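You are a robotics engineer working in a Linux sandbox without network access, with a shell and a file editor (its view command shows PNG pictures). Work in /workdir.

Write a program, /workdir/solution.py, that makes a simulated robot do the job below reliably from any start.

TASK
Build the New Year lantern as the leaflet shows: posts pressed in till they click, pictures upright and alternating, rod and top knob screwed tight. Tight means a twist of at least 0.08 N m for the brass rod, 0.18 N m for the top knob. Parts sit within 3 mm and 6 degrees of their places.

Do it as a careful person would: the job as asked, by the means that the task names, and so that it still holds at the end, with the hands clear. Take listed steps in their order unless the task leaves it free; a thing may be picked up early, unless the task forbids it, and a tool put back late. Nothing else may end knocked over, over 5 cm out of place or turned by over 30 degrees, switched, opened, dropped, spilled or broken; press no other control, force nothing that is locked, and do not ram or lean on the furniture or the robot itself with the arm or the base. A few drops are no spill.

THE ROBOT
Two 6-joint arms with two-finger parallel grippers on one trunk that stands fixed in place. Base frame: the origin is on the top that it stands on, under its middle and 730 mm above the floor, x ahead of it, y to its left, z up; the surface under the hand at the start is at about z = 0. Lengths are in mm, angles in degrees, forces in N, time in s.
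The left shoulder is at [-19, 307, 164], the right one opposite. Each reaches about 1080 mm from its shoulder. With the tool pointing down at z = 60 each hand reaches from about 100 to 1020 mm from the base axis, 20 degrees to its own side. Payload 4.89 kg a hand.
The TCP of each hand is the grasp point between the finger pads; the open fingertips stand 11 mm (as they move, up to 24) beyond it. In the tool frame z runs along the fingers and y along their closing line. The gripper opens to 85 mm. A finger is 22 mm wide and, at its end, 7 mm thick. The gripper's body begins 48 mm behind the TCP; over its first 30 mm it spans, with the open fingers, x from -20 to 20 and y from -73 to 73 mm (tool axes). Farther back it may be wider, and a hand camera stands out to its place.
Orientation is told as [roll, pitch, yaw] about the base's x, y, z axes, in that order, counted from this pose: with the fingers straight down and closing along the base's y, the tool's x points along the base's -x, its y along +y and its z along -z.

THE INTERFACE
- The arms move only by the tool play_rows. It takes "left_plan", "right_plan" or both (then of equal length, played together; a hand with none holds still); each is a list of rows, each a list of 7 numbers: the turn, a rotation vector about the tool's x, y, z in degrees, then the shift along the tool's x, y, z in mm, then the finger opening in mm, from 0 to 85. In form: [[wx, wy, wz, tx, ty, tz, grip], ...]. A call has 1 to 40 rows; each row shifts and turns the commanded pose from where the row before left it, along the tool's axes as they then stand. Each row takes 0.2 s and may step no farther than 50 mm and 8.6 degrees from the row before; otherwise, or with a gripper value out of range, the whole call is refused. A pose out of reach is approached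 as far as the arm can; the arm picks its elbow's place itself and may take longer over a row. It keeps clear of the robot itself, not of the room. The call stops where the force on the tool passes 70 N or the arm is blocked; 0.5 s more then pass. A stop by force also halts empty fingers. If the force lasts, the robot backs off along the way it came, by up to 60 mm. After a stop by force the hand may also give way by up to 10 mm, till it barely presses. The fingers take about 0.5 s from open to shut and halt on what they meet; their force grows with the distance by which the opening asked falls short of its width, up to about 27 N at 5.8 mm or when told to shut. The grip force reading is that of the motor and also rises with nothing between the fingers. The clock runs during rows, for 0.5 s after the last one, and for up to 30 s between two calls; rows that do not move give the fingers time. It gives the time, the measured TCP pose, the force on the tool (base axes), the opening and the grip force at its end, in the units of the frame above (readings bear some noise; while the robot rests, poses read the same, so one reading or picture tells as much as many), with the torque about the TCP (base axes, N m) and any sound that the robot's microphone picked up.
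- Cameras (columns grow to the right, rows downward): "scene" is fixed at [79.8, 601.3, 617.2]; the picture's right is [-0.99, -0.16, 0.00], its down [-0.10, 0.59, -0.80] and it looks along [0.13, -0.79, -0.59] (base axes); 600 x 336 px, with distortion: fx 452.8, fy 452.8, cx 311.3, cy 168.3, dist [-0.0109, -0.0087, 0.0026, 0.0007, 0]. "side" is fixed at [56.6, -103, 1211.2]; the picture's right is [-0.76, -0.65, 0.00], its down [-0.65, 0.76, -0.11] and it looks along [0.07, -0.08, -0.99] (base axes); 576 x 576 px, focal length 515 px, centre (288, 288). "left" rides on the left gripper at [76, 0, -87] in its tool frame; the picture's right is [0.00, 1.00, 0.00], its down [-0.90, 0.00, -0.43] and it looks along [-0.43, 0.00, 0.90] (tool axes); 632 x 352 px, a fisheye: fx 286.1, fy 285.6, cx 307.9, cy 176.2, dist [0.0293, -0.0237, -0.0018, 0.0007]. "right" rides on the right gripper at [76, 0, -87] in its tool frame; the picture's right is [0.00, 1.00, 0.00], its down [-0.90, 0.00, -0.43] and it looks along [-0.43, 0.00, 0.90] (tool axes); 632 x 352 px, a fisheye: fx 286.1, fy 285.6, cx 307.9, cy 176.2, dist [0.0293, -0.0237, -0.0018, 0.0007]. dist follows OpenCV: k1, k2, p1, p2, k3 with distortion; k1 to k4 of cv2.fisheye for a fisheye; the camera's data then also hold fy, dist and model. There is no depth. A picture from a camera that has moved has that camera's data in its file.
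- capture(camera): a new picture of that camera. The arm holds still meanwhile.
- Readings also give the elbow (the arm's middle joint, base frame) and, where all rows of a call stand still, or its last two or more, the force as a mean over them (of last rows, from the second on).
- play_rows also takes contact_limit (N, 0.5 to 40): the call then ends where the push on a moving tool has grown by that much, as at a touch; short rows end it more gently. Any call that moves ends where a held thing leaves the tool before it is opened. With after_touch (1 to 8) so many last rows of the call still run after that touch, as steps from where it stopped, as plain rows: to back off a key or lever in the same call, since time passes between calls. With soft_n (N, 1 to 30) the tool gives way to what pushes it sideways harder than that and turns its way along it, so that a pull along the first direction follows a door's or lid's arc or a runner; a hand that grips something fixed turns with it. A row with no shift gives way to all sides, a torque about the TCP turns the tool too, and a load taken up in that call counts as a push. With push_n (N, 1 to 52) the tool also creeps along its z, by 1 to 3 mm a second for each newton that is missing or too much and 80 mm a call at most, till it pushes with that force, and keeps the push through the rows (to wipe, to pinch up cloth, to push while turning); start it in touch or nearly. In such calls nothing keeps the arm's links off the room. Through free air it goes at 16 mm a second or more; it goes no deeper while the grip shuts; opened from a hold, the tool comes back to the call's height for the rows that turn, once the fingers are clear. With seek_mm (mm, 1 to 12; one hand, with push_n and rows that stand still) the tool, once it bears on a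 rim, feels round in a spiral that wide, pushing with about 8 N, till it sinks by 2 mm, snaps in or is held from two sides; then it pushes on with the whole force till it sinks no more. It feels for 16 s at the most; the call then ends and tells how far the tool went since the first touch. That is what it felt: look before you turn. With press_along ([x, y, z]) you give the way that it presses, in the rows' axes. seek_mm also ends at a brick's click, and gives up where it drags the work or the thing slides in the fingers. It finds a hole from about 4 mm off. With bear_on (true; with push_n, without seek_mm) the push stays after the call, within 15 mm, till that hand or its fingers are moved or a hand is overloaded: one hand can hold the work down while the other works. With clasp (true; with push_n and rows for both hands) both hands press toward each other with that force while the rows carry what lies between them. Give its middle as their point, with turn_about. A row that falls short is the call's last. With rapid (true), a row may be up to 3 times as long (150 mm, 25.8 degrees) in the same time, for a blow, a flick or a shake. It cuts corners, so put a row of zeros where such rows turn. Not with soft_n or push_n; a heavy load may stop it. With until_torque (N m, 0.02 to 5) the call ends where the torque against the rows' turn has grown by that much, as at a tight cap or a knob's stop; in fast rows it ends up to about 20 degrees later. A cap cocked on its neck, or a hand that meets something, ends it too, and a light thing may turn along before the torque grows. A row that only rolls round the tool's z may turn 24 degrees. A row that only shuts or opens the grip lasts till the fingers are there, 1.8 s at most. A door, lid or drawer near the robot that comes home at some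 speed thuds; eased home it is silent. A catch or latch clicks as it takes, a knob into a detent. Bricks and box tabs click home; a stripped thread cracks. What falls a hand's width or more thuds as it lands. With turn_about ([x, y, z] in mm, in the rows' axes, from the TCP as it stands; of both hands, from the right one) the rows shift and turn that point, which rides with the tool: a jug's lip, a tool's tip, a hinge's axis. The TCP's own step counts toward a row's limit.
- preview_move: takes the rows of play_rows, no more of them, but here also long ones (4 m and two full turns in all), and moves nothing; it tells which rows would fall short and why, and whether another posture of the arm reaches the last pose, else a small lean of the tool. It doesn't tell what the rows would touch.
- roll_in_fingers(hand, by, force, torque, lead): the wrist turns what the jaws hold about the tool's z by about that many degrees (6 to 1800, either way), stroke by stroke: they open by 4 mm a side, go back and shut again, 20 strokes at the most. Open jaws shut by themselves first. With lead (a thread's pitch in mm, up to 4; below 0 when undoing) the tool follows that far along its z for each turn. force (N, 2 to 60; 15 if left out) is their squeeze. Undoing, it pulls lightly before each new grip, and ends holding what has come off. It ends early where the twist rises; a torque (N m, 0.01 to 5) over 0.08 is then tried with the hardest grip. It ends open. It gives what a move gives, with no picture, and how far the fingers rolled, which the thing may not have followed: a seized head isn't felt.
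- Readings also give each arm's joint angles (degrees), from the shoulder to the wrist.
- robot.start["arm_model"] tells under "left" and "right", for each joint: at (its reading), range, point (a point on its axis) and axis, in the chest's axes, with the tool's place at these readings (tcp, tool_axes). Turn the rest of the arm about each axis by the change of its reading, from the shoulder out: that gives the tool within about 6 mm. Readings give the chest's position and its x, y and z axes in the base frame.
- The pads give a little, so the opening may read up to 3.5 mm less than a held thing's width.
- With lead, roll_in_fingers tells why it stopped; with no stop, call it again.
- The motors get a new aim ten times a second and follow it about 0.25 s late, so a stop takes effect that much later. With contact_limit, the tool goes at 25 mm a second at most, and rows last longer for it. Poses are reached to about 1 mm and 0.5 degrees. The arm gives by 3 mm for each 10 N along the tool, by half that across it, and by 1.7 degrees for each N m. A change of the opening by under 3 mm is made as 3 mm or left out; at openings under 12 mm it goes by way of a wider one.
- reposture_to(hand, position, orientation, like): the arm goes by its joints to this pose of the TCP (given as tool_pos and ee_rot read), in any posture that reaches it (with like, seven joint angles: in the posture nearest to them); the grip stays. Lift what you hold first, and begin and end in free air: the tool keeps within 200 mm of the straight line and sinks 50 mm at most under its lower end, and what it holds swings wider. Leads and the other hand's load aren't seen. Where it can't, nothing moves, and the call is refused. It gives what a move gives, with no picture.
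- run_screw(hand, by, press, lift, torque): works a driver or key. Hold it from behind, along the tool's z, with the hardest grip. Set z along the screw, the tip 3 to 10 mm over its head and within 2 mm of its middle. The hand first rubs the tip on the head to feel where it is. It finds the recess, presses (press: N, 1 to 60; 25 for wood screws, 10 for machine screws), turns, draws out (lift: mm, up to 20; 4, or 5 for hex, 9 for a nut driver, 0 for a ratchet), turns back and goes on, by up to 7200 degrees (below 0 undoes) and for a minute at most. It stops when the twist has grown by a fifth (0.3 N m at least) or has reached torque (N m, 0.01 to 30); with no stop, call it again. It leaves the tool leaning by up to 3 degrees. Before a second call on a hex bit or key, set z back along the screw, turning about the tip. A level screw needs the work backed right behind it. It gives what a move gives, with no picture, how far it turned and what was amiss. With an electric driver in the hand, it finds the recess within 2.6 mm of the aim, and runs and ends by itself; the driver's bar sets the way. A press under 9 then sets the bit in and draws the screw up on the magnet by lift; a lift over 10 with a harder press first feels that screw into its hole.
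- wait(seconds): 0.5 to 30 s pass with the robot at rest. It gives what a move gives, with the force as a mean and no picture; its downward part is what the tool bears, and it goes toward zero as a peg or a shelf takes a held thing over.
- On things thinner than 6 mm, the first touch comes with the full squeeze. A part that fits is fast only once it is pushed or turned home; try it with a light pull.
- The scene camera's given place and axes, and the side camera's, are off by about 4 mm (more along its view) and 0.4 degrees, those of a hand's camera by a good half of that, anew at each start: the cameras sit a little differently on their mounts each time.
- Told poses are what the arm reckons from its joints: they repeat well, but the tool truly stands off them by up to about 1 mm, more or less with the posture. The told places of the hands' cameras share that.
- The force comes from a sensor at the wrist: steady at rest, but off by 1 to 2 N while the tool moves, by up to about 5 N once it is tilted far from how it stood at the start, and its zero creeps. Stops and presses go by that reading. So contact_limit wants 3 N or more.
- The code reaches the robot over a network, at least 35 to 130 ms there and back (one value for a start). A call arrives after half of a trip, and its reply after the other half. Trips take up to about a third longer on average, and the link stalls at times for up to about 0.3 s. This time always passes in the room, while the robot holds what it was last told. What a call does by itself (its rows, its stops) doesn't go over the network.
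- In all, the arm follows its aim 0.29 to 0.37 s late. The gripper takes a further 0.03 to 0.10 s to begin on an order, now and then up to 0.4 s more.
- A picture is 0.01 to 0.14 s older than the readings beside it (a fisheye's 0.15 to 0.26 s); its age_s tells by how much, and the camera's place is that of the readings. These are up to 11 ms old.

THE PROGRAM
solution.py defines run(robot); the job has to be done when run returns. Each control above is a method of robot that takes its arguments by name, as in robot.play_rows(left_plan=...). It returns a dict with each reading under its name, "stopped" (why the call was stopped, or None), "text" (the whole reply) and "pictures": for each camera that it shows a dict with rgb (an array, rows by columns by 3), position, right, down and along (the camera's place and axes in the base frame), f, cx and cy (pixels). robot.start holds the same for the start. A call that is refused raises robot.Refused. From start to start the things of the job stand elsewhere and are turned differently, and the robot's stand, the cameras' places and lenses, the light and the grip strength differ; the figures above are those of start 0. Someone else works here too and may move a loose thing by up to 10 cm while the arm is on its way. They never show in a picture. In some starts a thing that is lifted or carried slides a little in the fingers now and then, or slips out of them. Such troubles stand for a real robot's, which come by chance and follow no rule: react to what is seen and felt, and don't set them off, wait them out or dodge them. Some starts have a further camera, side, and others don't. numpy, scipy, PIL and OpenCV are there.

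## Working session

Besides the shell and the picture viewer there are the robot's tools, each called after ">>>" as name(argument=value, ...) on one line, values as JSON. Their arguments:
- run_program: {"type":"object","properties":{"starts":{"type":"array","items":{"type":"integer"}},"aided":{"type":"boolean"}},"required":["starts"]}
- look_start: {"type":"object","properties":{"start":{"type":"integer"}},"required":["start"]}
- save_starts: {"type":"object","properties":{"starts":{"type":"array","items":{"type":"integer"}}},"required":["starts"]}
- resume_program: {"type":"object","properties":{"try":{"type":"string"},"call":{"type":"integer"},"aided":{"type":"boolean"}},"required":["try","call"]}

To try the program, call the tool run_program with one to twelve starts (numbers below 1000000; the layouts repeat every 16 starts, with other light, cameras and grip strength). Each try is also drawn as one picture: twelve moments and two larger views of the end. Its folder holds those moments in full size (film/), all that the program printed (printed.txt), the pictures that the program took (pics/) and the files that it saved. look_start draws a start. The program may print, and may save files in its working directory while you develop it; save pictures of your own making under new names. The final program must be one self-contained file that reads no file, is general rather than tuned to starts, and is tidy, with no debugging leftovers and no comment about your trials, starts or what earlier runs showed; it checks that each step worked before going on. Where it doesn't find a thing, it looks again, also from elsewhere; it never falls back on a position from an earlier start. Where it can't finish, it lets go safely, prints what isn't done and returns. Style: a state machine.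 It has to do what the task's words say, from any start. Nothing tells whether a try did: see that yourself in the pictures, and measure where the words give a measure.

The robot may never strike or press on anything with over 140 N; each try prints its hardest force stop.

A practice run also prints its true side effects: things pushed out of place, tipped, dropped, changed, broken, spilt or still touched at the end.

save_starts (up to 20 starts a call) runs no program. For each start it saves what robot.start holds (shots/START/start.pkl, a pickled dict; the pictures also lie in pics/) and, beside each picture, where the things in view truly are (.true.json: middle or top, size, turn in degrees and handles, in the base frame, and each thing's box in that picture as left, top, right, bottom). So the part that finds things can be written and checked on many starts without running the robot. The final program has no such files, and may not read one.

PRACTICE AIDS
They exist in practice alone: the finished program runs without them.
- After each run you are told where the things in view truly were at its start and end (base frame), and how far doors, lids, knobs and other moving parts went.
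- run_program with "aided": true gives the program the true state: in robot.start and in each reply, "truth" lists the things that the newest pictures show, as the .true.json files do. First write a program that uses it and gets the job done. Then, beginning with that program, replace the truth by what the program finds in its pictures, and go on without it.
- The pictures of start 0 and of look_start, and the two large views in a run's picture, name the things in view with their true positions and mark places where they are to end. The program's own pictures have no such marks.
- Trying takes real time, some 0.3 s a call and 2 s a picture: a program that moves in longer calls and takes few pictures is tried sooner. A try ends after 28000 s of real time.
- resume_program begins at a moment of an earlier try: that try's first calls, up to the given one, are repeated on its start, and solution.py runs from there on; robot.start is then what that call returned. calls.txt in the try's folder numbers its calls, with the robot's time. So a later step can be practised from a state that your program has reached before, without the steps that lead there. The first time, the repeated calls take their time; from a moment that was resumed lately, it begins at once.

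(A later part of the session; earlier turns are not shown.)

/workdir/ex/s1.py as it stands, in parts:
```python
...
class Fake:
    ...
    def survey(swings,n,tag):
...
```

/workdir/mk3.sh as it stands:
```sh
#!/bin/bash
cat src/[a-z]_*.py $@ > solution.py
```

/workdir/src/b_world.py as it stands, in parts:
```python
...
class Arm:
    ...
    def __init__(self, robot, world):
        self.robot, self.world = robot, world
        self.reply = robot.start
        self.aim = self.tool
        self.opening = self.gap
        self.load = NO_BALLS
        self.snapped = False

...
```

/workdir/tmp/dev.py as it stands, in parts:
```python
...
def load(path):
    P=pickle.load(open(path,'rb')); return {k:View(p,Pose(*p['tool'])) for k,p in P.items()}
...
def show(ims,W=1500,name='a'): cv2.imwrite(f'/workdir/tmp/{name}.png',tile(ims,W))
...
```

```bash
cd /workdir; cat src/c_view.py src/f_survey.py ex/s1.py
```

```text
# ---------------------------------------------------------------- pictures and outlines

CAMERA_MOUNT = Pose((76, 0, -87), Rotation.from_matrix([[0, -0.903, -0.43], [1, 0, 0], [0, -0.43, 0.903]]).as_matrix())


class View:
    """A hand camera's picture, which maps between points and pixels."""

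    def __init__(self, picture, tool, opening=85.0, mount=CAMERA_MOUNT):
        self.rgb = np.asarray(picture["rgb"])
        self.focal = vec(picture["f"], picture.get("fy", picture["f"]))
        self.centre = vec(picture["cx"], picture["cy"])
        self.bend = vec(picture["dist"])
        self.tool = tool
        self.camera = tool @ mount
        self.tones = cv2.GaussianBlur(np.sqrt(self.rgb.astype(np.float32) / 255), (0, 0), 0.6)
        rows, columns = np.indices(self.rgb.shape[:2])
        self.open = (np.hypot(columns - self.centre[0], rows - self.centre[1]) < 1.07 * self.focal[0]).astype(np.uint8)
        self.open[:3] = self.open[-3:] = self.open[:, :3] = self.open[:, -3:] = 0
        self.hide(placed(tool, np.vstack([HAND_BODY[:2], hand_balls(opening)[len(HAND_BODY):]])), 3)

    def hide(self, balls, margin=0.0):
        """Marks the pixels that these balls cover as telling nothing."""
        local = (balls[:, :3] - self.camera.p) @ self.camera.R
        away = np.linalg.norm(local, axis=1)
        for pixel, size, ahead in zip(self.pixels(balls[:, :3]), (balls[:, 3] + margin) / away, local[:, 2] / away):
            if size < 1 and ahead > 0.17:
                cv2.circle(self.open, tuple(int(round(c)) for c in pixel),
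                           int(1.08 * self.focal[0] * math.asin(size)) + 1, 0, -1)

    def distortion(self, angle):
        return 1 + np.polyval(vec(self.bend[::-1], 0), angle ** 2)

    def pixels(self, points, camera=None):
        camera = camera or self.camera
        local = (np.asarray(points, float) - camera.p) @ camera.R
        out = np.hypot(local[..., 0], local[..., 1]) + 1e-9
        angle = np.minimum(np.arctan2(out, local[..., 2]), 1.4)
        return local[..., :2] * (angle * self.distortion(angle) / out)[..., None] * self.focal + self.centre

    def rays(self, pixels):
        offset = (np.asarray(pixels, float) - self.centre) / self.focal
        bent = np.hypot(offset[..., 0], offset[..., 1]) + 1e-9
        angle = bent
        for _ in range(8):
            angle = bent / self.distortion(np.minimum(angle, 1.4))
        local = np.concatenate([offset * (np.sin(angle) / bent)[..., None], np.cos(angle)[..., None]], -1)
        return local @ self.camera.R.T

    def on_level(self, pixels, z):
        rays = self.rays(pixels)
        return self.camera.p + rays * ((z - self.camera.p[2]) / rays[..., 2])[..., None]

    def shows(self, pixels):
        return sample(self.open, pixels, cv2.INTER_NEAREST) > 0


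def sample(image, pixels, method=cv2.INTER_LINEAR):
    """The image's values at any array of pixels; zero outside it."""
    spots = np.asarray(pixels, np.float32).reshape(-1, 2)
    padded = np.resize(spots, (len(spots) // 1024 + 1, 1024, 2))
    values = cv2.remap(image, padded, None, method).reshape(-1, *image.shape[2:])
    return values[:len(spots)].reshape(*np.shape(pixels)[:-1], *image.shape[2:])


# An outline has a row for each sample of an edge: its point, its tangent, the direction across it, and
# 1 where the picture gets lighter in that direction, -1 where darker, 0 where it may do either.

def segment(a, b, across, lighter=0, spacing=3.0):
    a, b = vec(a), vec(b)
    count = max(2, round(norm(b - a) / spacing))
    points = a + (b - a) * (np.arange(count)[:, None] + 0.5) / count
    return np.c_[points, np.tile(vec(unit(b - a), across, lighter), (count, 1))]


def circle(radius, z, lighter=0, centre=(0, 0), count=24):
    out = np.array([heading(360 * k / count) for k in range(count)])
    return np.c_[vec(centre[:2], z) + radius * out, np.cross(UP, out), out, np.full(count, lighter)]


def rectangle(half_x, half_y, z, lighter=0, spacing=3.0):
    return np.vstack([segment((-half_x, s * half_y, z), (half_x, s * half_y, z), (0, s, 0), lighter, spacing)
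                      for s in (-1, 1)] +
                     [segment((s * half_x, -half_y * 0.7, z), (s * half_x, half_y * 0.7, z), (s, 0, 0), lighter, spacing)
                      for s in (-1, 1)])


def moved(pose, outline):
    return np.c_[pose(outline[:, :3]), outline[:, 3:6] @ pose.R.T, outline[:, 6:9] @ pose.R.T, outline[:, 9]]


def sixfold(outline):
    return np.vstack([moved(flat((0, 0), 60 * k), outline) for k in range(6)])


def hexagon(radius, z, lighter=0, spacing=5.0):
    return sixfold(segment(radius * heading(0) + z * UP, radius * heading(60) + z * UP, heading(30), lighter, spacing))


def flanks(eye, radius, low, high, centre=(0, 0), lighter=0, spacing=4.0):
    """The two lines along which an upright cylinder's side turns away from the eye."""
    towards = vec(eye[:2], 0) - vec(centre[:2], 0)
    spread = math.degrees(math.acos(min(1.0, radius / (norm(towards) + 1e-9))))
    outs = [heading(bearing(towards) + s * spread) for s in (-1, 1)]
    return np.vstack([segment(vec(centre[:2], low) + radius * out, vec(centre[:2], high) + radius * out, out,
                              lighter, spacing) for out in outs])


def facing(outline, eye, sign=1):
    """The samples whose outward direction points to the eye's side, or with sign -1 away from it."""
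    return outline[sign * np.sum((eye - outline[:, :3]) * outline[:, 6:9], 1) > 0]


def in_picture(view, outline):
    """Pixels and unit normals of an outline that is given in the base frame."""
    pixels = view.pixels(outline[:, :3])
    along = unit(view.pixels(outline[:, :3] + 0.2 * outline[:, 3:6]) - pixels)
    normals = np.c_[-along[:, 1], along[:, 0]]
    outward = np.sum(normals * (view.pixels(outline[:, :3] + 0.2 * outline[:, 6:9]) - pixels), 1)
    return pixels, normals * np.where(outward < 0, -1, 1)[:, None]


EDGE_FLOOR, EDGE_FULL = 0.02, 0.09


def edge_profiles(view, outline, reach):
    """For each sample, how strong an edge lies at each half pixel along its normal."""
    pixels, normals = in_picture(view, outline)
    offsets = np.arange(-2 * reach - 2, 2 * reach + 3) / 2
    spots = pixels[:, None] + offsets[:, None] * normals[:, None]
    sideways = np.c_[normals[:, 1], -normals[:, 0]][:, None]
    tones = sum(sample(view.tones, spots + s * sideways) for s in (-1.2, 0, 1.2)) / 3
    change = tones[:, 4:] - tones[:, :-4]
    strength = np.linalg.norm(change, axis=2)
    strength[(change @ vec(0.5, 0.3, 0.2)) * outline[:, 9:] < 0] = 0
    seen = view.shows(spots)
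    strength[~(seen[:, 4:] & seen[:, :-4])] = 0
    return pixels, normals, offsets[2:-2], strength


def find_edges(view, outline, reach):
    """The nearest clear edge to each sample: its pixel, the normal there, a weight and the offset."""
    pixels, normals, offsets, strength = edge_profiles(view, outline, reach)
    before, middle, after = strength[:, :-2], strength[:, 1:-1], strength[:, 2:]
    peaks = (middle >= before) & (middle > after) & (middle > EDGE_FLOOR) & (before > 0) & (after > 0)
    merit = peaks * np.sqrt(middle) * np.exp(-0.7 * (offsets[1:-1] / reach) ** 2)
    rows, best = np.arange(len(pixels)), merit.argmax(1)
    a, b, c = before[rows, best], middle[rows, best], after[rows, best]
    offset = offsets[1:-1][best] + 0.25 * (a - c) / np.minimum(a - 2 * b + c, -1e-6)
    weight = (merit[rows, best] > 0) * np.minimum(1, b / EDGE_FULL)
    offset = np.where(weight > 0, offset, 0)
    return pixels + offset[:, None] * normals, normals, weight, offset


def nudged(pose, change):
    """The pose shifted and turned along its own axes."""
    return pose @ Pose(change[:3], turn(change[3:]))


ON_TABLE = vec(30, 30, 0, 0, 0, 30)


def fit_outline(views, shape, pose, slack=ON_TABLE, reaches=(5, 3, 2, 2), mount_slack=None):
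    """Fits a shape's pose to the edges in the views.

    shape(eye) gives the outline seen from eye, in the thing's own frame; slack says how far each of the pose's
    six values may stray. With mount_slack the camera's mount is fitted too. Gives the pose, the share of
    the visible outline that lies on edges, and the mount.
    """
    mount = views[0].tool.inverse() @ views[0].camera
    scale = vec(slack, np.zeros(6) if mount_slack is None else mount_slack)
    free = np.flatnonzero(scale)

    def unpack(values):
        change = np.zeros(12)
        change[free] = values * scale[free]
        return nudged(pose, change[:6]), nudged(mount, change[6:])

    def match(values, reach):
        thing, camera = unpack(values)
        found = []
        for view in views:
            view.camera = view.camera if mount_slack is None else view.tool @ camera
            outline = shape(thing.inverse()(view.camera.p))
            outline = outline[view.shows(view.pixels(thing(outline[:, :3])))]
            if len(outline):
                found.append((view, outline[:, :3], *find_edges(view, moved(thing, outline), reach)))
        return found

    def errors(values, found):
        thing, camera = unpack(values)
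        return vec(*[weight * np.sum(normals * (view.pixels(
            thing(points), None if mount_slack is None else view.tool @ camera) - pixels), 1)
            for view, points, pixels, normals, weight, _ in found], 0.5 * values)

    values = np.zeros(len(free))
    for reach in reaches:
        found = match(values, reach)
        if not found:
            return pose, 0.0, mount
        values = optimize.least_squares(errors, values, args=(found,), loss="cauchy", f_scale=reach / 4,
                                        max_nfev=12, diff_step=None).x
    hits = [(weight > 0.3) & (np.abs(offset) < 1.0) for *_, weight, offset in match(values, 2)]
    thing, camera = unpack(values)
    return thing, float(vec(*hits).mean()) if sum(map(len, hits)) > 8 else 0.0, camera


def search_outline(view, shape, pose, reach, turns=(0,), step=1.0):
    """The level shift (up to reach) and turn of the pose that lay most of its outline on edges, and that share."""
    grid = np.arange(-reach, reach + step / 2, step)
    shifts = np.array([(x, y) for x in grid for y in grid if math.hypot(x, y) <= reach + 0.1])
    best = (-1.0, pose)
    for angle in turns:
        thing = Pose(pose.p, yawed(angle) @ pose.R)
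        outline = moved(thing, shape(thing.inverse()(view.camera.p)))
        outline = outline[::max(1, len(outline) // 150)]
        pixels, normals = in_picture(view, outline)
        spots = view.pixels(outline[None, :, :3] + np.c_[shifts, np.zeros(len(shifts))][:, None])
        change = sample(view.tones, spots + 1.5 * normals) - sample(view.tones, spots - 1.5 * normals)
        strength = np.minimum(np.linalg.norm(change, axis=2) / (1.5 * EDGE_FULL), 1)
        strength[(change @ vec(0.5, 0.3, 0.2)) * outline[:, 9] < 0] = 0
        seen = view.shows(spots)
        score = (strength * seen).sum(1) / np.maximum(seen.sum(1), 0.6 * len(outline))
        if score.max() > best[0]:
            best = (float(score.max()), thing + vec(shifts[score.argmax()], 0))
    return best[1], best[0]


# ---------------------------------------------------------------- looking over the table

TABLE_SPOTS = np.array([(x, y, 20) for x in range(-60, 700, 40) for y in range(-1100, 320, 40)], float)


def sight(view, camera, spots, blockers):
    """How well a hand camera at this pose would see each spot, from 0 to 1."""
    rays, centres = spots - camera.p, blockers[:, :3] - camera.p
    away = np.linalg.norm(rays, axis=1)
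    along = unit(rays) @ centres.T
    passing = np.sum(centres ** 2, 1) - along ** 2
    hidden = np.any((passing < blockers[:, 3] ** 2) & (along > 0) & (along < away[:, None]), 1)
    return view.shows(view.pixels(spots, camera)) * ~hidden * np.minimum(1, -rays[:, 2] / away * (520 / away) ** 2)


def vantages(swings, count=900):
    """Joint angles that hold the hand high over the table."""
    draw = np.random.default_rng(0).uniform
    for _ in range(count):
        lift, bend = draw(-25, 40), draw(25, 115)
        q = vec(swings[int(draw(0, len(swings)))], lift, 0, bend, lift + bend + draw(-55, 45), draw(45, 135),
                draw(-160, 160))
        points, tool = chain(q)
        if 380 < tool.p[2] < 680 and (points[5] - ARM_BASE) @ heading(q[0]) > 130:
            yield q
import pickle
SH=[]
class Fake:
    def __init__(s,sol): s.s=sol; s.pose=True
    def solids(s): return s.s
def run(robot):
    world=World(); arm=Arm(robot,world)
    def snap(hand,tag):
        r=robot.capture(camera=hand); p=dict(r['pictures'][hand]); t=read_tool(arm.reply,hand)
        p.update(tool=(t.p,t.R),hand=hand,tag=tag,q=arm.joints,ql=vec(arm.reply['left_joint angles']),truth=r['truth']); SH.append(p)
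    proto=View(robot.start['pictures']['right'],arm.tool)
    ql=vec(robot.start['left_joint angles'])
    if arm.joints[1]<-60:
        q=arm.joints
        arm.reposture('right',vec(q[0],-55,0,25,-30,90,q[6]))
        arm.reposture('right',vec(q[0],-30,0,15,-15,90,q[6]))
        arm.reposture('right',vec(q[0],0,0,20,20,90,q[6]))
        arm.reposture('right',vec(40,0,0,20,20,90,40))
    else:
        arm.shift(max(0,400-arm.tool.p[2])*UP)
    for q in (vec(ql[0],0,0,70,70,90,ql[6]),vec(ql[0],0,0,70,60,100,10),vec(ql[0],-10,0,50,15,95,10)):
        arm.reposture('left',q); snap('left','L')
    arm.reposture('left',vec(ql[0],-20,0,40,20,90,10))
    world.fixed=np.vstack([MAST,left_arm_balls(vec(arm.reply['left_joint angles']))])
    seen=np.zeros(len(TABLE_SPOTS))
    w=1+2*(np.linalg.norm(TABLE_SPOTS-ARM_BASE,axis=1)<380)
    def survey(swings,n,tag):
        room=arm.room()
        C=[q for q in vantages(swings) if np.all(room(q)>(22,-1e9 if tag=='A' else 10,8))]
        S=np.array([sight(proto,tool_at(q)@CAMERA_MOUNT,TABLE_SPOTS,np.vstack([world.fixed,PEDESTAL,arm_balls(chain(q)[0])[:-5]])) for q in C])
        live=np.ones(len(C),bool); k=0
        while k<n and live.any():
            gain=(w*np.exp(-seen)*(1-np.exp(-S))).sum(1)*live/(1+np.abs(np.array(C)-arm.joints).max(1)/900); i=gain.argmax(); live[i]=False
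            way=arm.route(C[i],room)
            if way is None: continue
            if not arm.follow(way): print('stuck',C[i].round(),arm.joints,arm.reply['stopped']); continue
            snap('right',tag); seen[:]+=S[i]; k+=1
    q1=arm.joints[0]; survey([q1],5,'A'); print('q1',q1,arm.joints[0])
    T=robot.start['truth']; sol=[]
    for t in T+[x for p in SH for x in p['truth']]:
        c=t['centre']
        if 'pane' in t['name']: sol.append(solid(c,t['foot_top_z'][1],0,(26 if t['centre'][2]>50 else 63,2),t['yaw']))
        elif 'post' in t['name']: sol+= [solid(c,127,7),solid(vec(c)-42*heading(t['yaw']),127,7)]
        elif 'rod' in t['name']: sol.append(solid(c,180,7))
    world.things=[Fake(np.unique(np.vstack(sol),axis=0))]; world.clutter=solid((700,-400),260,half=(150,900))
    survey(np.arange(-110,61,10.),5,'B')
    pickle.dump(SH,open('survey.pkl','wb'))
```

```bash
cd /workdir; sed -i 's/self.opening = self.gap$/self.opening = min(self.gap, 85.0)/' src/b_world.py; ./mk3.sh ex/s1.py; cat tmp/dev.py tmp/lay.py tmp/v.py; cat src_old/* | wc; cat ex/common.py
```

```text
import pickle,sys
for f in ('a_core','b_world','c_view'): exec(open(f'/workdir/src/{f}.py').read())
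def load(path):
    P=pickle.load(open(path,'rb')); return {k:View(p,Pose(*p['tool'])) for k,p in P.items()}
def plane_img(v,c,ex,ey,xr,yr,res,grid=10,gam=0.7,label=''):
    gx=np.arange(xr[0],xr[1],res); gy=np.arange(yr[1],yr[0],-res)
    Q=vec(c)+gx[None,:,None]*ex+gy[:,None,None]*ey; uv=v.pixels(Q).astype(np.float32)
    im=cv2.remap(v.rgb,uv[...,0],uv[...,1],cv2.INTER_CUBIC)[...,::-1]; im=(255*(im/255.)**gam).astype(np.uint8).copy()
    if grid:
      for x in range(int(math.ceil(xr[0]/grid))*grid,xr[1],grid):
        for y in range(int(math.ceil(yr[0]/grid))*grid,yr[1],grid):
            cv2.circle(im,(int(round((x-xr[0])/res)),int(round((yr[1]-y)/res))),1 if x==0 or y==0 else 0,(255,255,0),-1)
    cv2.putText(im,label,(3,14),0,0.5,(255,255,255)); return im
def profile(v,xy,xr,zr,res,**k):
    d=unit(vec(xy[:2],0)-vec(v.camera.p[:2],0)); return plane_img(v,vec(xy[:2],0),np.cross(d,UP),UP,xr,zr,res,**k)
def top(v,xy,z,h,res,**k): return plane_img(v,vec(xy[:2],z),vec(0,-1,0),vec(1,0,0),(-h,h),(-h,h),res,**k)
def tile(ims,W=1500):
    rows=[[]]
    for i in ims:
        if sum(j.shape[1] for j in rows[-1])+i.shape[1]>W: rows.append([])
        rows[-1].append(i)
    out=[]
    for r in rows:
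        H=max(i.shape[0] for i in r); r=np.hstack([np.pad(i,((0,H-i.shape[0]),(0,0),(0,0))) for i in r]); out.append(r)
    W=max(r.shape[1] for r in out)
    return np.vstack([np.pad(r,((0,0),(0,W-r.shape[1]),(0,0))) for r in out])
def show(ims,W=1500,name='a'): cv2.imwrite(f'/workdir/tmp/{name}.png',tile(ims,W))
def draw(v,shape,pose,scale=3,pad=25,gam=.6,label=''):
    o=moved(pose,shape(pose.inverse()(v.camera.p))); px=v.pixels(o[:,:3]); ok=v.shows(px)
    H,W=v.rgb.shape[:2]
    lo=np.clip(px.min(0)-pad,0,[W-20,H-20]).astype(int); hi=np.clip(px.max(0)+pad,lo+20,[W,H]).astype(int)
    im=cv2.resize(v.rgb[lo[1]:hi[1],lo[0]:hi[0],::-1],None,fx=scale,fy=scale,interpolation=cv2.INTER_CUBIC); im=(255*(im/255.)**gam).astype(np.uint8)
    for p,k in zip(px,ok): cv2.circle(im,tuple(np.round((p-lo+.5)*scale-.5).astype(int).tolist()),1 if scale>2 else 0,(0,255,0) if k else (255,0,255),-1)
    cv2.putText(im,label,(3,14),0,0.5,(255,255,255)); return im
import pickle,json,glob,numpy as np,cv2,sys
def things(s):
    seen={}
    for f in glob.glob(f'/workdir/shots/{s}/pics/*.true.json'):
        for t in json.load(open(f))['things']: seen[(t['name'],tuple(t['centre']))]=t
    return list(seen.values())
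if __name__=='__main__':
  ims=[]
  for s in range(16):
    d=pickle.load(open(f'shots/{s}/start.pkl','rb'))
    k=0.3; im=np.full((240,420,3),255,np.uint8)
    px=lambda x,y:(int((280-y)*k),int((700-x)*k))
    cv2.circle(im,px(60,-420),int(75*k),(100,100,100),-1); cv2.circle(im,px(60,-420),int(210*k),(0,0,255),1)
    q1=np.radians(d['right_joint angles'][0]+90); cv2.line(im,px(60,-420),px(60+160*np.cos(q1),-420+160*np.sin(q1)),(200,150,100),int(120*k))
    for t in things(s):
        c=t['centre']; n=t['name']
        if 'pane' in n:
            a=np.radians(t['yaw']); e=26*np.array([np.cos(a),np.sin(a)]); cv2.line(im,px(*(c[:2]-e)),px(*(c[:2]+e)),(0,0,200) if 'blo' in n else (0,150,0),2)
        else:
            cv2.circle(im,px(*c[:2]),max(2,int(t['size'][0]/2*k)),(0,0,0),-1 if t['size'][0]<20 else 1)
            if t['size'][0]>20: cv2.putText(im,n.split()[-1][:4] if 'ring' not in n else n[:4],px(c[0],c[1]+40),0,0.35,(150,0,0))
        if 'post' in n:
            a=np.radians(t['yaw']); o=-42*np.array([np.cos(a),np.sin(a)])
            cv2.circle(im,px(*(c[:2]+o)),2,(0,0,0),-1)
    cv2.putText(im,str(s),(5,20),0,0.7,(0,0,0),2); cv2.rectangle(im,(0,0),(419,239),(0,0,0)); ims.append(im)
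  cv2.imwrite('tmp/a.png',np.vstack([np.hstack(ims[i:i+4]) for i in range(0,16,4)]))
exec(open('/workdir/tmp/dev.py').read())
P=pickle.load(open(f'/workdir/runs/{sys.argv[1]}/pics.pkl','rb'))
ims=[]
for k in (sys.argv[2:] or P):
    im=(255*(P[k]['rgb'][...,::-1]/255.)**.7).astype(np.uint8)[:,60:560].copy(); cv2.putText(im,k,(3,14),0,0.5,(255,255,255)); ims.append(im)
show(ims)
    612    3301   26110
import pickle
CAM=Pose((76,0,-87),np.array([[0,1,0],[-.903,0,-.43],[-.43,0,.903]]).T)
def extra(r): return [l for l in r['text'].split('\n') if not l.startswith(('left_','right_','chest','t:','right joints','left joints'))]
def park_left(robot):
    q=vec(robot.start['left_joint angles']); q[1:6]=[-10,0,40,30,90]
    t=tool_at(q); R=MIRROR@t.R@MIRROR
    r=robot.reposture_to(hand='left',position=list(MIRROR@t.p),orientation=list(Rotation.from_matrix(R@TOOL_DOWN).as_euler('xyz',degrees=True)),like=list(q))
    print('left',r['left_joint angles'],extra(r))
def truth_world(robot):
    w=World(); T=robot.start['truth']
    for i,t in enumerate(T):
        c=t['centre']; n=t['name']; top=t['foot_top_z'][1]
        if 'pane' in n: w.solids[f'pane{i}']=np.vstack([solid(c,top,0,(26,2),t['yaw']),solid(c,26,0,(32,20),t['yaw'])])
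        elif 'post' in n:
            w.solids[f'post{i}']=solid(c,top,7); w.solids[f'postb{i}']=solid(vec(c)-42*heading(t['yaw']),top,7)
        elif 'roof' in n: w.solids[n]=np.vstack([solid(c,20,107),solid(c,40,60),solid(c,56,18)])
        elif 'base' in n: w.solids[n]=np.vstack([solid(c,25,94),solid(c,37,4)])
        else: w.solids[n]=solid(c,top,t['size'][0]/2)
    w.solids['leaflet']=np.vstack([solid((550+k*25+200,-450),k*33+33,0,(200,900)) for k in range(8)])
    return w,{t['name']:t for t in T}
PICS={}
def shot(arm,name):
    p=arm.robot.capture(camera='right')['pictures']['right']; p=dict(p); p['tool']=(arm.tool.p,arm.tool.R); PICS[name]=p
    pickle.dump(PICS,open('pics.pkl','wb')); return p
def look(arm,name,tgt,dist,yaws,lean):
    room=arm.room_check()
    for yaw in yaws:
        R=tool_axes(yaw,lean); cam=Pose((0,0,0),R)@CAM
        g=Pose(vec(tgt)-cam.R[:,2]*dist-cam.p,R)
        if room(joints_for(g))>8:
            try: arm.travel(g)
            except Trouble as e: print(name,yaw,e,extra(arm.reply)); continue
            shot(arm,name); print(name,yaw,arm.joints); return True
    print(name,'no pose')
def say(arm,tag): print(tag,'t',arm.reply['t'],'p',arm.tool.p.round(1),'F',arm.force,'T',arm.torque,'gap',arm.gap,arm.reply['right_gripper_force'],arm.reply['stopped'],extra(arm.reply))
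BASE_O=np.vstack([sixfold(circle(4.9,26,1,(70,0),12)),sixfold(moved(flat(60.6*heading(30),120),rectangle(27,2.8,26,1,5))),hexagon(88,26),circle(4,37,0,count=12)])
def view(arm,name,mount=CAMERA_MOUNT): return View(shot(arm,name),arm.tool,arm.gap,mount)
def best(arm,poses,opening=None,ignore=()):
    room=arm.room_check(opening,ignore=ignore)
    return max(poses,key=lambda p:min(room(joints_for(p)),room(joints_for(p+100*UP))))
def tr(r,*names): print([(t['name'],t['centre'],t['yaw'],t['tilt'],t['foot_top_z']) for t in r['truth'] if any(n in t['name'] for n in names)])
def resume(robot,gone=()):
    T2=[('lantern base',(424,-412),0,37),('light ring',(366,-871),58,20),('shade tube',(145,-237),55,70),('lantern crown',(475,-148),180,10),('lantern roof',(415,-657),213,56),('jade ring',(159,-602),30,10),('knob',(28,-862),26,28)]
    w=World()
    for n,c,d,h in T2[1:]:
        if n not in gone: w.solids[n]=solid(c,h,d/2) if 'roof' not in n else np.vstack([solid(c,20,107),solid(c,40,60),solid(c,56,18)])
    w.solids['base']=solid((424,-412),26,94); w.solids['rod']=np.vstack([solid((424,-412),181,7),solid((424,-412),201,4)])
    for i,y in enumerate((-630,-670,-710)):
        for j,x in enumerate((222,264)):
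            if 'posts' not in gone: w.solids[f'post{2*i+j}']=solid((x,y),127,7)
    w.solids['stand']=solid((243,-682),20,0,(39,85))
    for i in range(6):
        if 'panes' not in gone: w.solids[f'pane{i}']=solid((271+1.6*i,-91-35.9*i),132,0,(26,2),3)
    w.solids['rack']=solid((275,-180),26,0,(32,108),3)
    w.solids['leaflet']=np.vstack([solid((550+k*25+200,-450),k*33+33,0,(200,900)) for k in range(8)])
    arm=Arm(robot,w); arm.opening=arm.gap
    return w,arm,nudged(CAMERA_MOUNT,vec(0.13,-0.64,2.03,-0.07,-0.02,0.09))
def fitbase(arm,m,name,yaw,xy=(424.5,-412)):
    v=view(arm,name,m); sh=lambda e:BASE_O[:-12]
    v.hide(beads(vec(xy,26),vec(xy,201),8,30))
    p,q,_=fit_outline([v],sh,search_outline(v,sh,flat(xy,yaw,-.4),4,range(-4,5,2))[0]); print('base',p.p.round(2),round(p.yaw,2),q); return p
def choose(arm,poses,ups=(0,50,100,150),opening=None,ignore=()):
    room=arm.room_check(opening,ignore=ignore)
    sc=[min(room(joints_for(p+u*UP)) for u in ups) for p in poses]; i=int(np.argmax(np.minimum(sc,25))); print('choose',i,round(sc[i],1),joints_for(poses[i]).round()); return poses[i]
def plan(arm,poses,ups,ignore=()):
    room=arm.room_check(ignore=ignore)
    sc=np.array([min(room(joints_for(p+u*UP)) for u in ups) for p in poses])
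    for i in np.argsort(-np.minimum(sc,25),kind='stable'):
        if sc[i]>2 and arm.route(joints_for(poses[i]+ups[-1]*UP),arm.room_check()): print('plan',i,round(sc[i],1),joints_for(poses[i]).round()); return poses[i]
    print(sc.round())
def corner(lean,opening): return fingertip(opening)*math.cos(math.radians(lean))+11*abs(math.sin(math.radians(lean)))
def grip_at(xy,low,yaw,lean,width):
    R=tool_axes(yaw,lean); spot=vec(np.sign(lean)*min(7,abs(lean)/5),0,fingertip(width)-4)
    return Pose(vec(xy[:2]-(R@spot)[:2],low+corner(lean,width)),R)
```

View /workdir/start0/pics/000_scene.png

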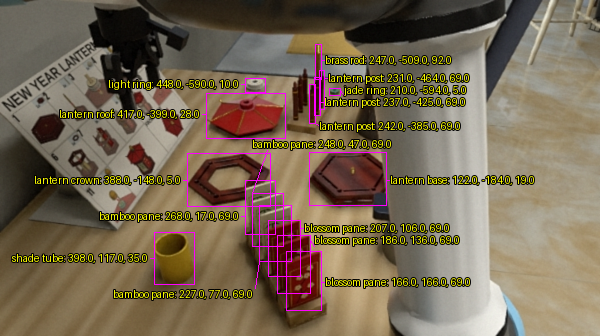

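>>> run_program(starts=[0,4], aided=true)

```text
start 0: the program ran to its end; ended at 53 s after 31 calls; force stops 0; side effects: none; picture: runs/024_start0/film.png
truly, at the start (base frame, mm): lantern base middle [122.0, -184.0, 19.0], turned -47.0 degrees; light ring middle [448.0, -590.0, 10.0], turned -169.0 degrees; shade tube middle [398.0, 117.0, 35.0], turned -174.0 degrees; lantern crown middle [388.0, -148.0, 5.0], turned -35.0 degrees; blossom pane middle [166.0, 166.0, 69.0], turned 34.0 degrees; blossom pane middle [186.0, 136.0, 69.0], turned 34.0 degrees; blossom pane middle [207.0, 106.0, 69.0], turned 34.0 degrees; bamboo pane middle [227.0, 77.0, 69.0], turned 34.0 degrees; bamboo pane middle [248.0, 47.0, 69.0], turned 34.0 degrees; bamboo pane middle [268.0, 17.0, 69.0], turned 34.0 degrees; lantern roof middle [417.0, -399.0, 28.0], turned -89.0 degrees; jade ring middle [210.0, -594.0, 5.0], turned -27.0 degrees; brass rod middle [247.0, -509.0, 92.0], turned 172.0 degrees; lantern post middle [242.0, -385.0, 69.0], turned 172.0 degrees; lantern post middle [237.0, -425.0, 69.0], turned 172.0 degrees; lantern post middle [231.0, -464.0, 69.0], turned 172.0 degrees
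truly, at the end (base frame, mm): lantern base middle [122.0, -184.0, 19.0], turned -47.0 degrees; light ring middle [448.0, -590.0, 10.0], turned -169.0 degrees; shade tube middle [398.0, 117.0, 35.0], turned -174.0 degrees; lantern crown middle [388.0, -148.0, 5.0], turned -35.0 degrees; blossom pane middle [166.0, 166.0, 69.0], turned 34.0 degrees; blossom pane middle [186.0, 136.0, 69.0], turned 34.0 degrees; blossom pane middle [207.0, 106.0, 69.0], turned 34.0 degrees; bamboo pane middle [227.0, 77.0, 69.0], turned 34.0 degrees; bamboo pane middle [248.0, 47.0, 69.0], turned 34.0 degrees; bamboo pane middle [268.0, 17.0, 69.0], turned 34.0 degrees; lantern roof middle [417.0, -399.0, 28.0], turned -89.0 degrees; jade ring middle [210.0, -594.0, 5.0], turned -27.0 degrees; brass rod middle [247.0, -509.0, 92.0], turned 172.0 degrees; lantern post middle [242.0, -385.0, 69.0], turned 172.0 degrees; lantern post middle [237.0, -425.0, 69.0], turned 172.0 degrees; lantern post middle [231.0, -464.0, 69.0], turned 172.0 degrees
q1 40.0 40.0

start 4: the program ran to its end; ended at 48 s after 28 calls; force stops 0; side effects: none; picture: runs/024_start4/film.png
truly, at the start (base frame, mm): lantern base middle [254.0, -370.0, 19.0], turned 79.0 degrees; light ring middle [229.0, -815.0, 10.0], turned -167.0 degrees; shade tube middle [67.0, -286.0, 35.0], turned 54.0 degrees; lantern crown middle [374.0, -108.0, 5.0], turned 176.0 degrees; blossom pane middle [218.0, -34.0, 69.0], turned 1.0 degrees; blossom pane middle [219.0, -70.0, 69.0], turned 1.0 degrees; blossom pane middle [219.0, -106.0, 69.0], turned 1.0 degrees; bamboo pane middle [220.0, -142.0, 69.0], turned 1.0 degrees; bamboo pane middle [221.0, -178.0, 69.0], turned 1.0 degrees; bamboo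 pane middle [221.0, -214.0, 69.0], turned 1.0 degrees; lantern roof middle [420.0, -605.0, 28.0], turned -90.0 degrees; jade ring middle [353.0, -762.0, 5.0], turned 73.0 degrees; brass rod middle [256.0, -644.0, 92.0], turned -178.0 degrees; lantern post middle [230.0, -523.0, 69.0], turned -178.0 degrees; lantern post middle [231.0, -563.0, 69.0], turned -178.0 degrees; lantern post middle [232.0, -603.0, 69.0], turned -178.0 degrees
truly, at the end (base frame, mm): lantern base middle [254.0, -370.0, 19.0], turned 79.0 degrees; light ring middle [229.0, -815.0, 10.0], turned -167.0 degrees; shade tube middle [67.0, -286.0, 35.0], turned 54.0 degrees; lantern crown middle [374.0, -108.0, 5.0], turned 176.0 degrees; blossom pane middle [218.0, -34.0, 69.0], turned 1.0 degrees; blossom pane middle [219.0, -70.0, 69.0], turned 1.0 degrees; blossom pane middle [219.0, -106.0, 69.0], turned 1.0 degrees; bamboo pane middle [220.0, -142.0, 69.0], turned 1.0 degrees; bamboo pane middle [221.0, -178.0, 69.0], turned 1.0 degrees; bamboo pane middle [221.0, -214.0, 69.0], turned 1.0 degrees; lantern roof middle [420.0, -605.0, 28.0], turned -90.0 degrees; jade ring middle [353.0, -762.0, 5.0], turned 73.0 degrees; brass rod middle [256.0, -644.0, 92.0], turned -178.0 degrees; lantern post middle [230.0, -523.0, 69.0], turned -178.0 degrees; lantern post middle [231.0, -563.0, 69.0], turned -178.0 degrees; lantern post middle [232.0, -603.0, 69.0], turned -178.0 degrees
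q1 -88.4 -88.4
```

```bash
cd /workdir; ls runs/024_start0 runs/024_start4; cat > tmp/sv.py <<'E'
exec(open('/workdir/tmp/dev.py').read())
import glob
P=pickle.load(open(sorted(glob.glob(f'/workdir/runs/*_start{sys.argv[1]}/survey.pkl'))[-1],'rb'))
ims=[]
for p in P:
    im=cv2.resize(p['rgb'][...,::-1],None,fx=.75,fy=.75,interpolation=cv2.INTER_AREA); cv2.putText(im,p['tag'],(3,14),0,0.5,(255,255,255)); ims.append(im)
show(ims)
E
python3 tmp/sv.py 0
```

```text
runs/024_start0:
calls.txt
film
film.png
pics
printed.txt
solution.py
survey.pkl

runs/024_start4:
calls.txt
film
film.png
pics
printed.txt
solution.py
survey.pkl
```

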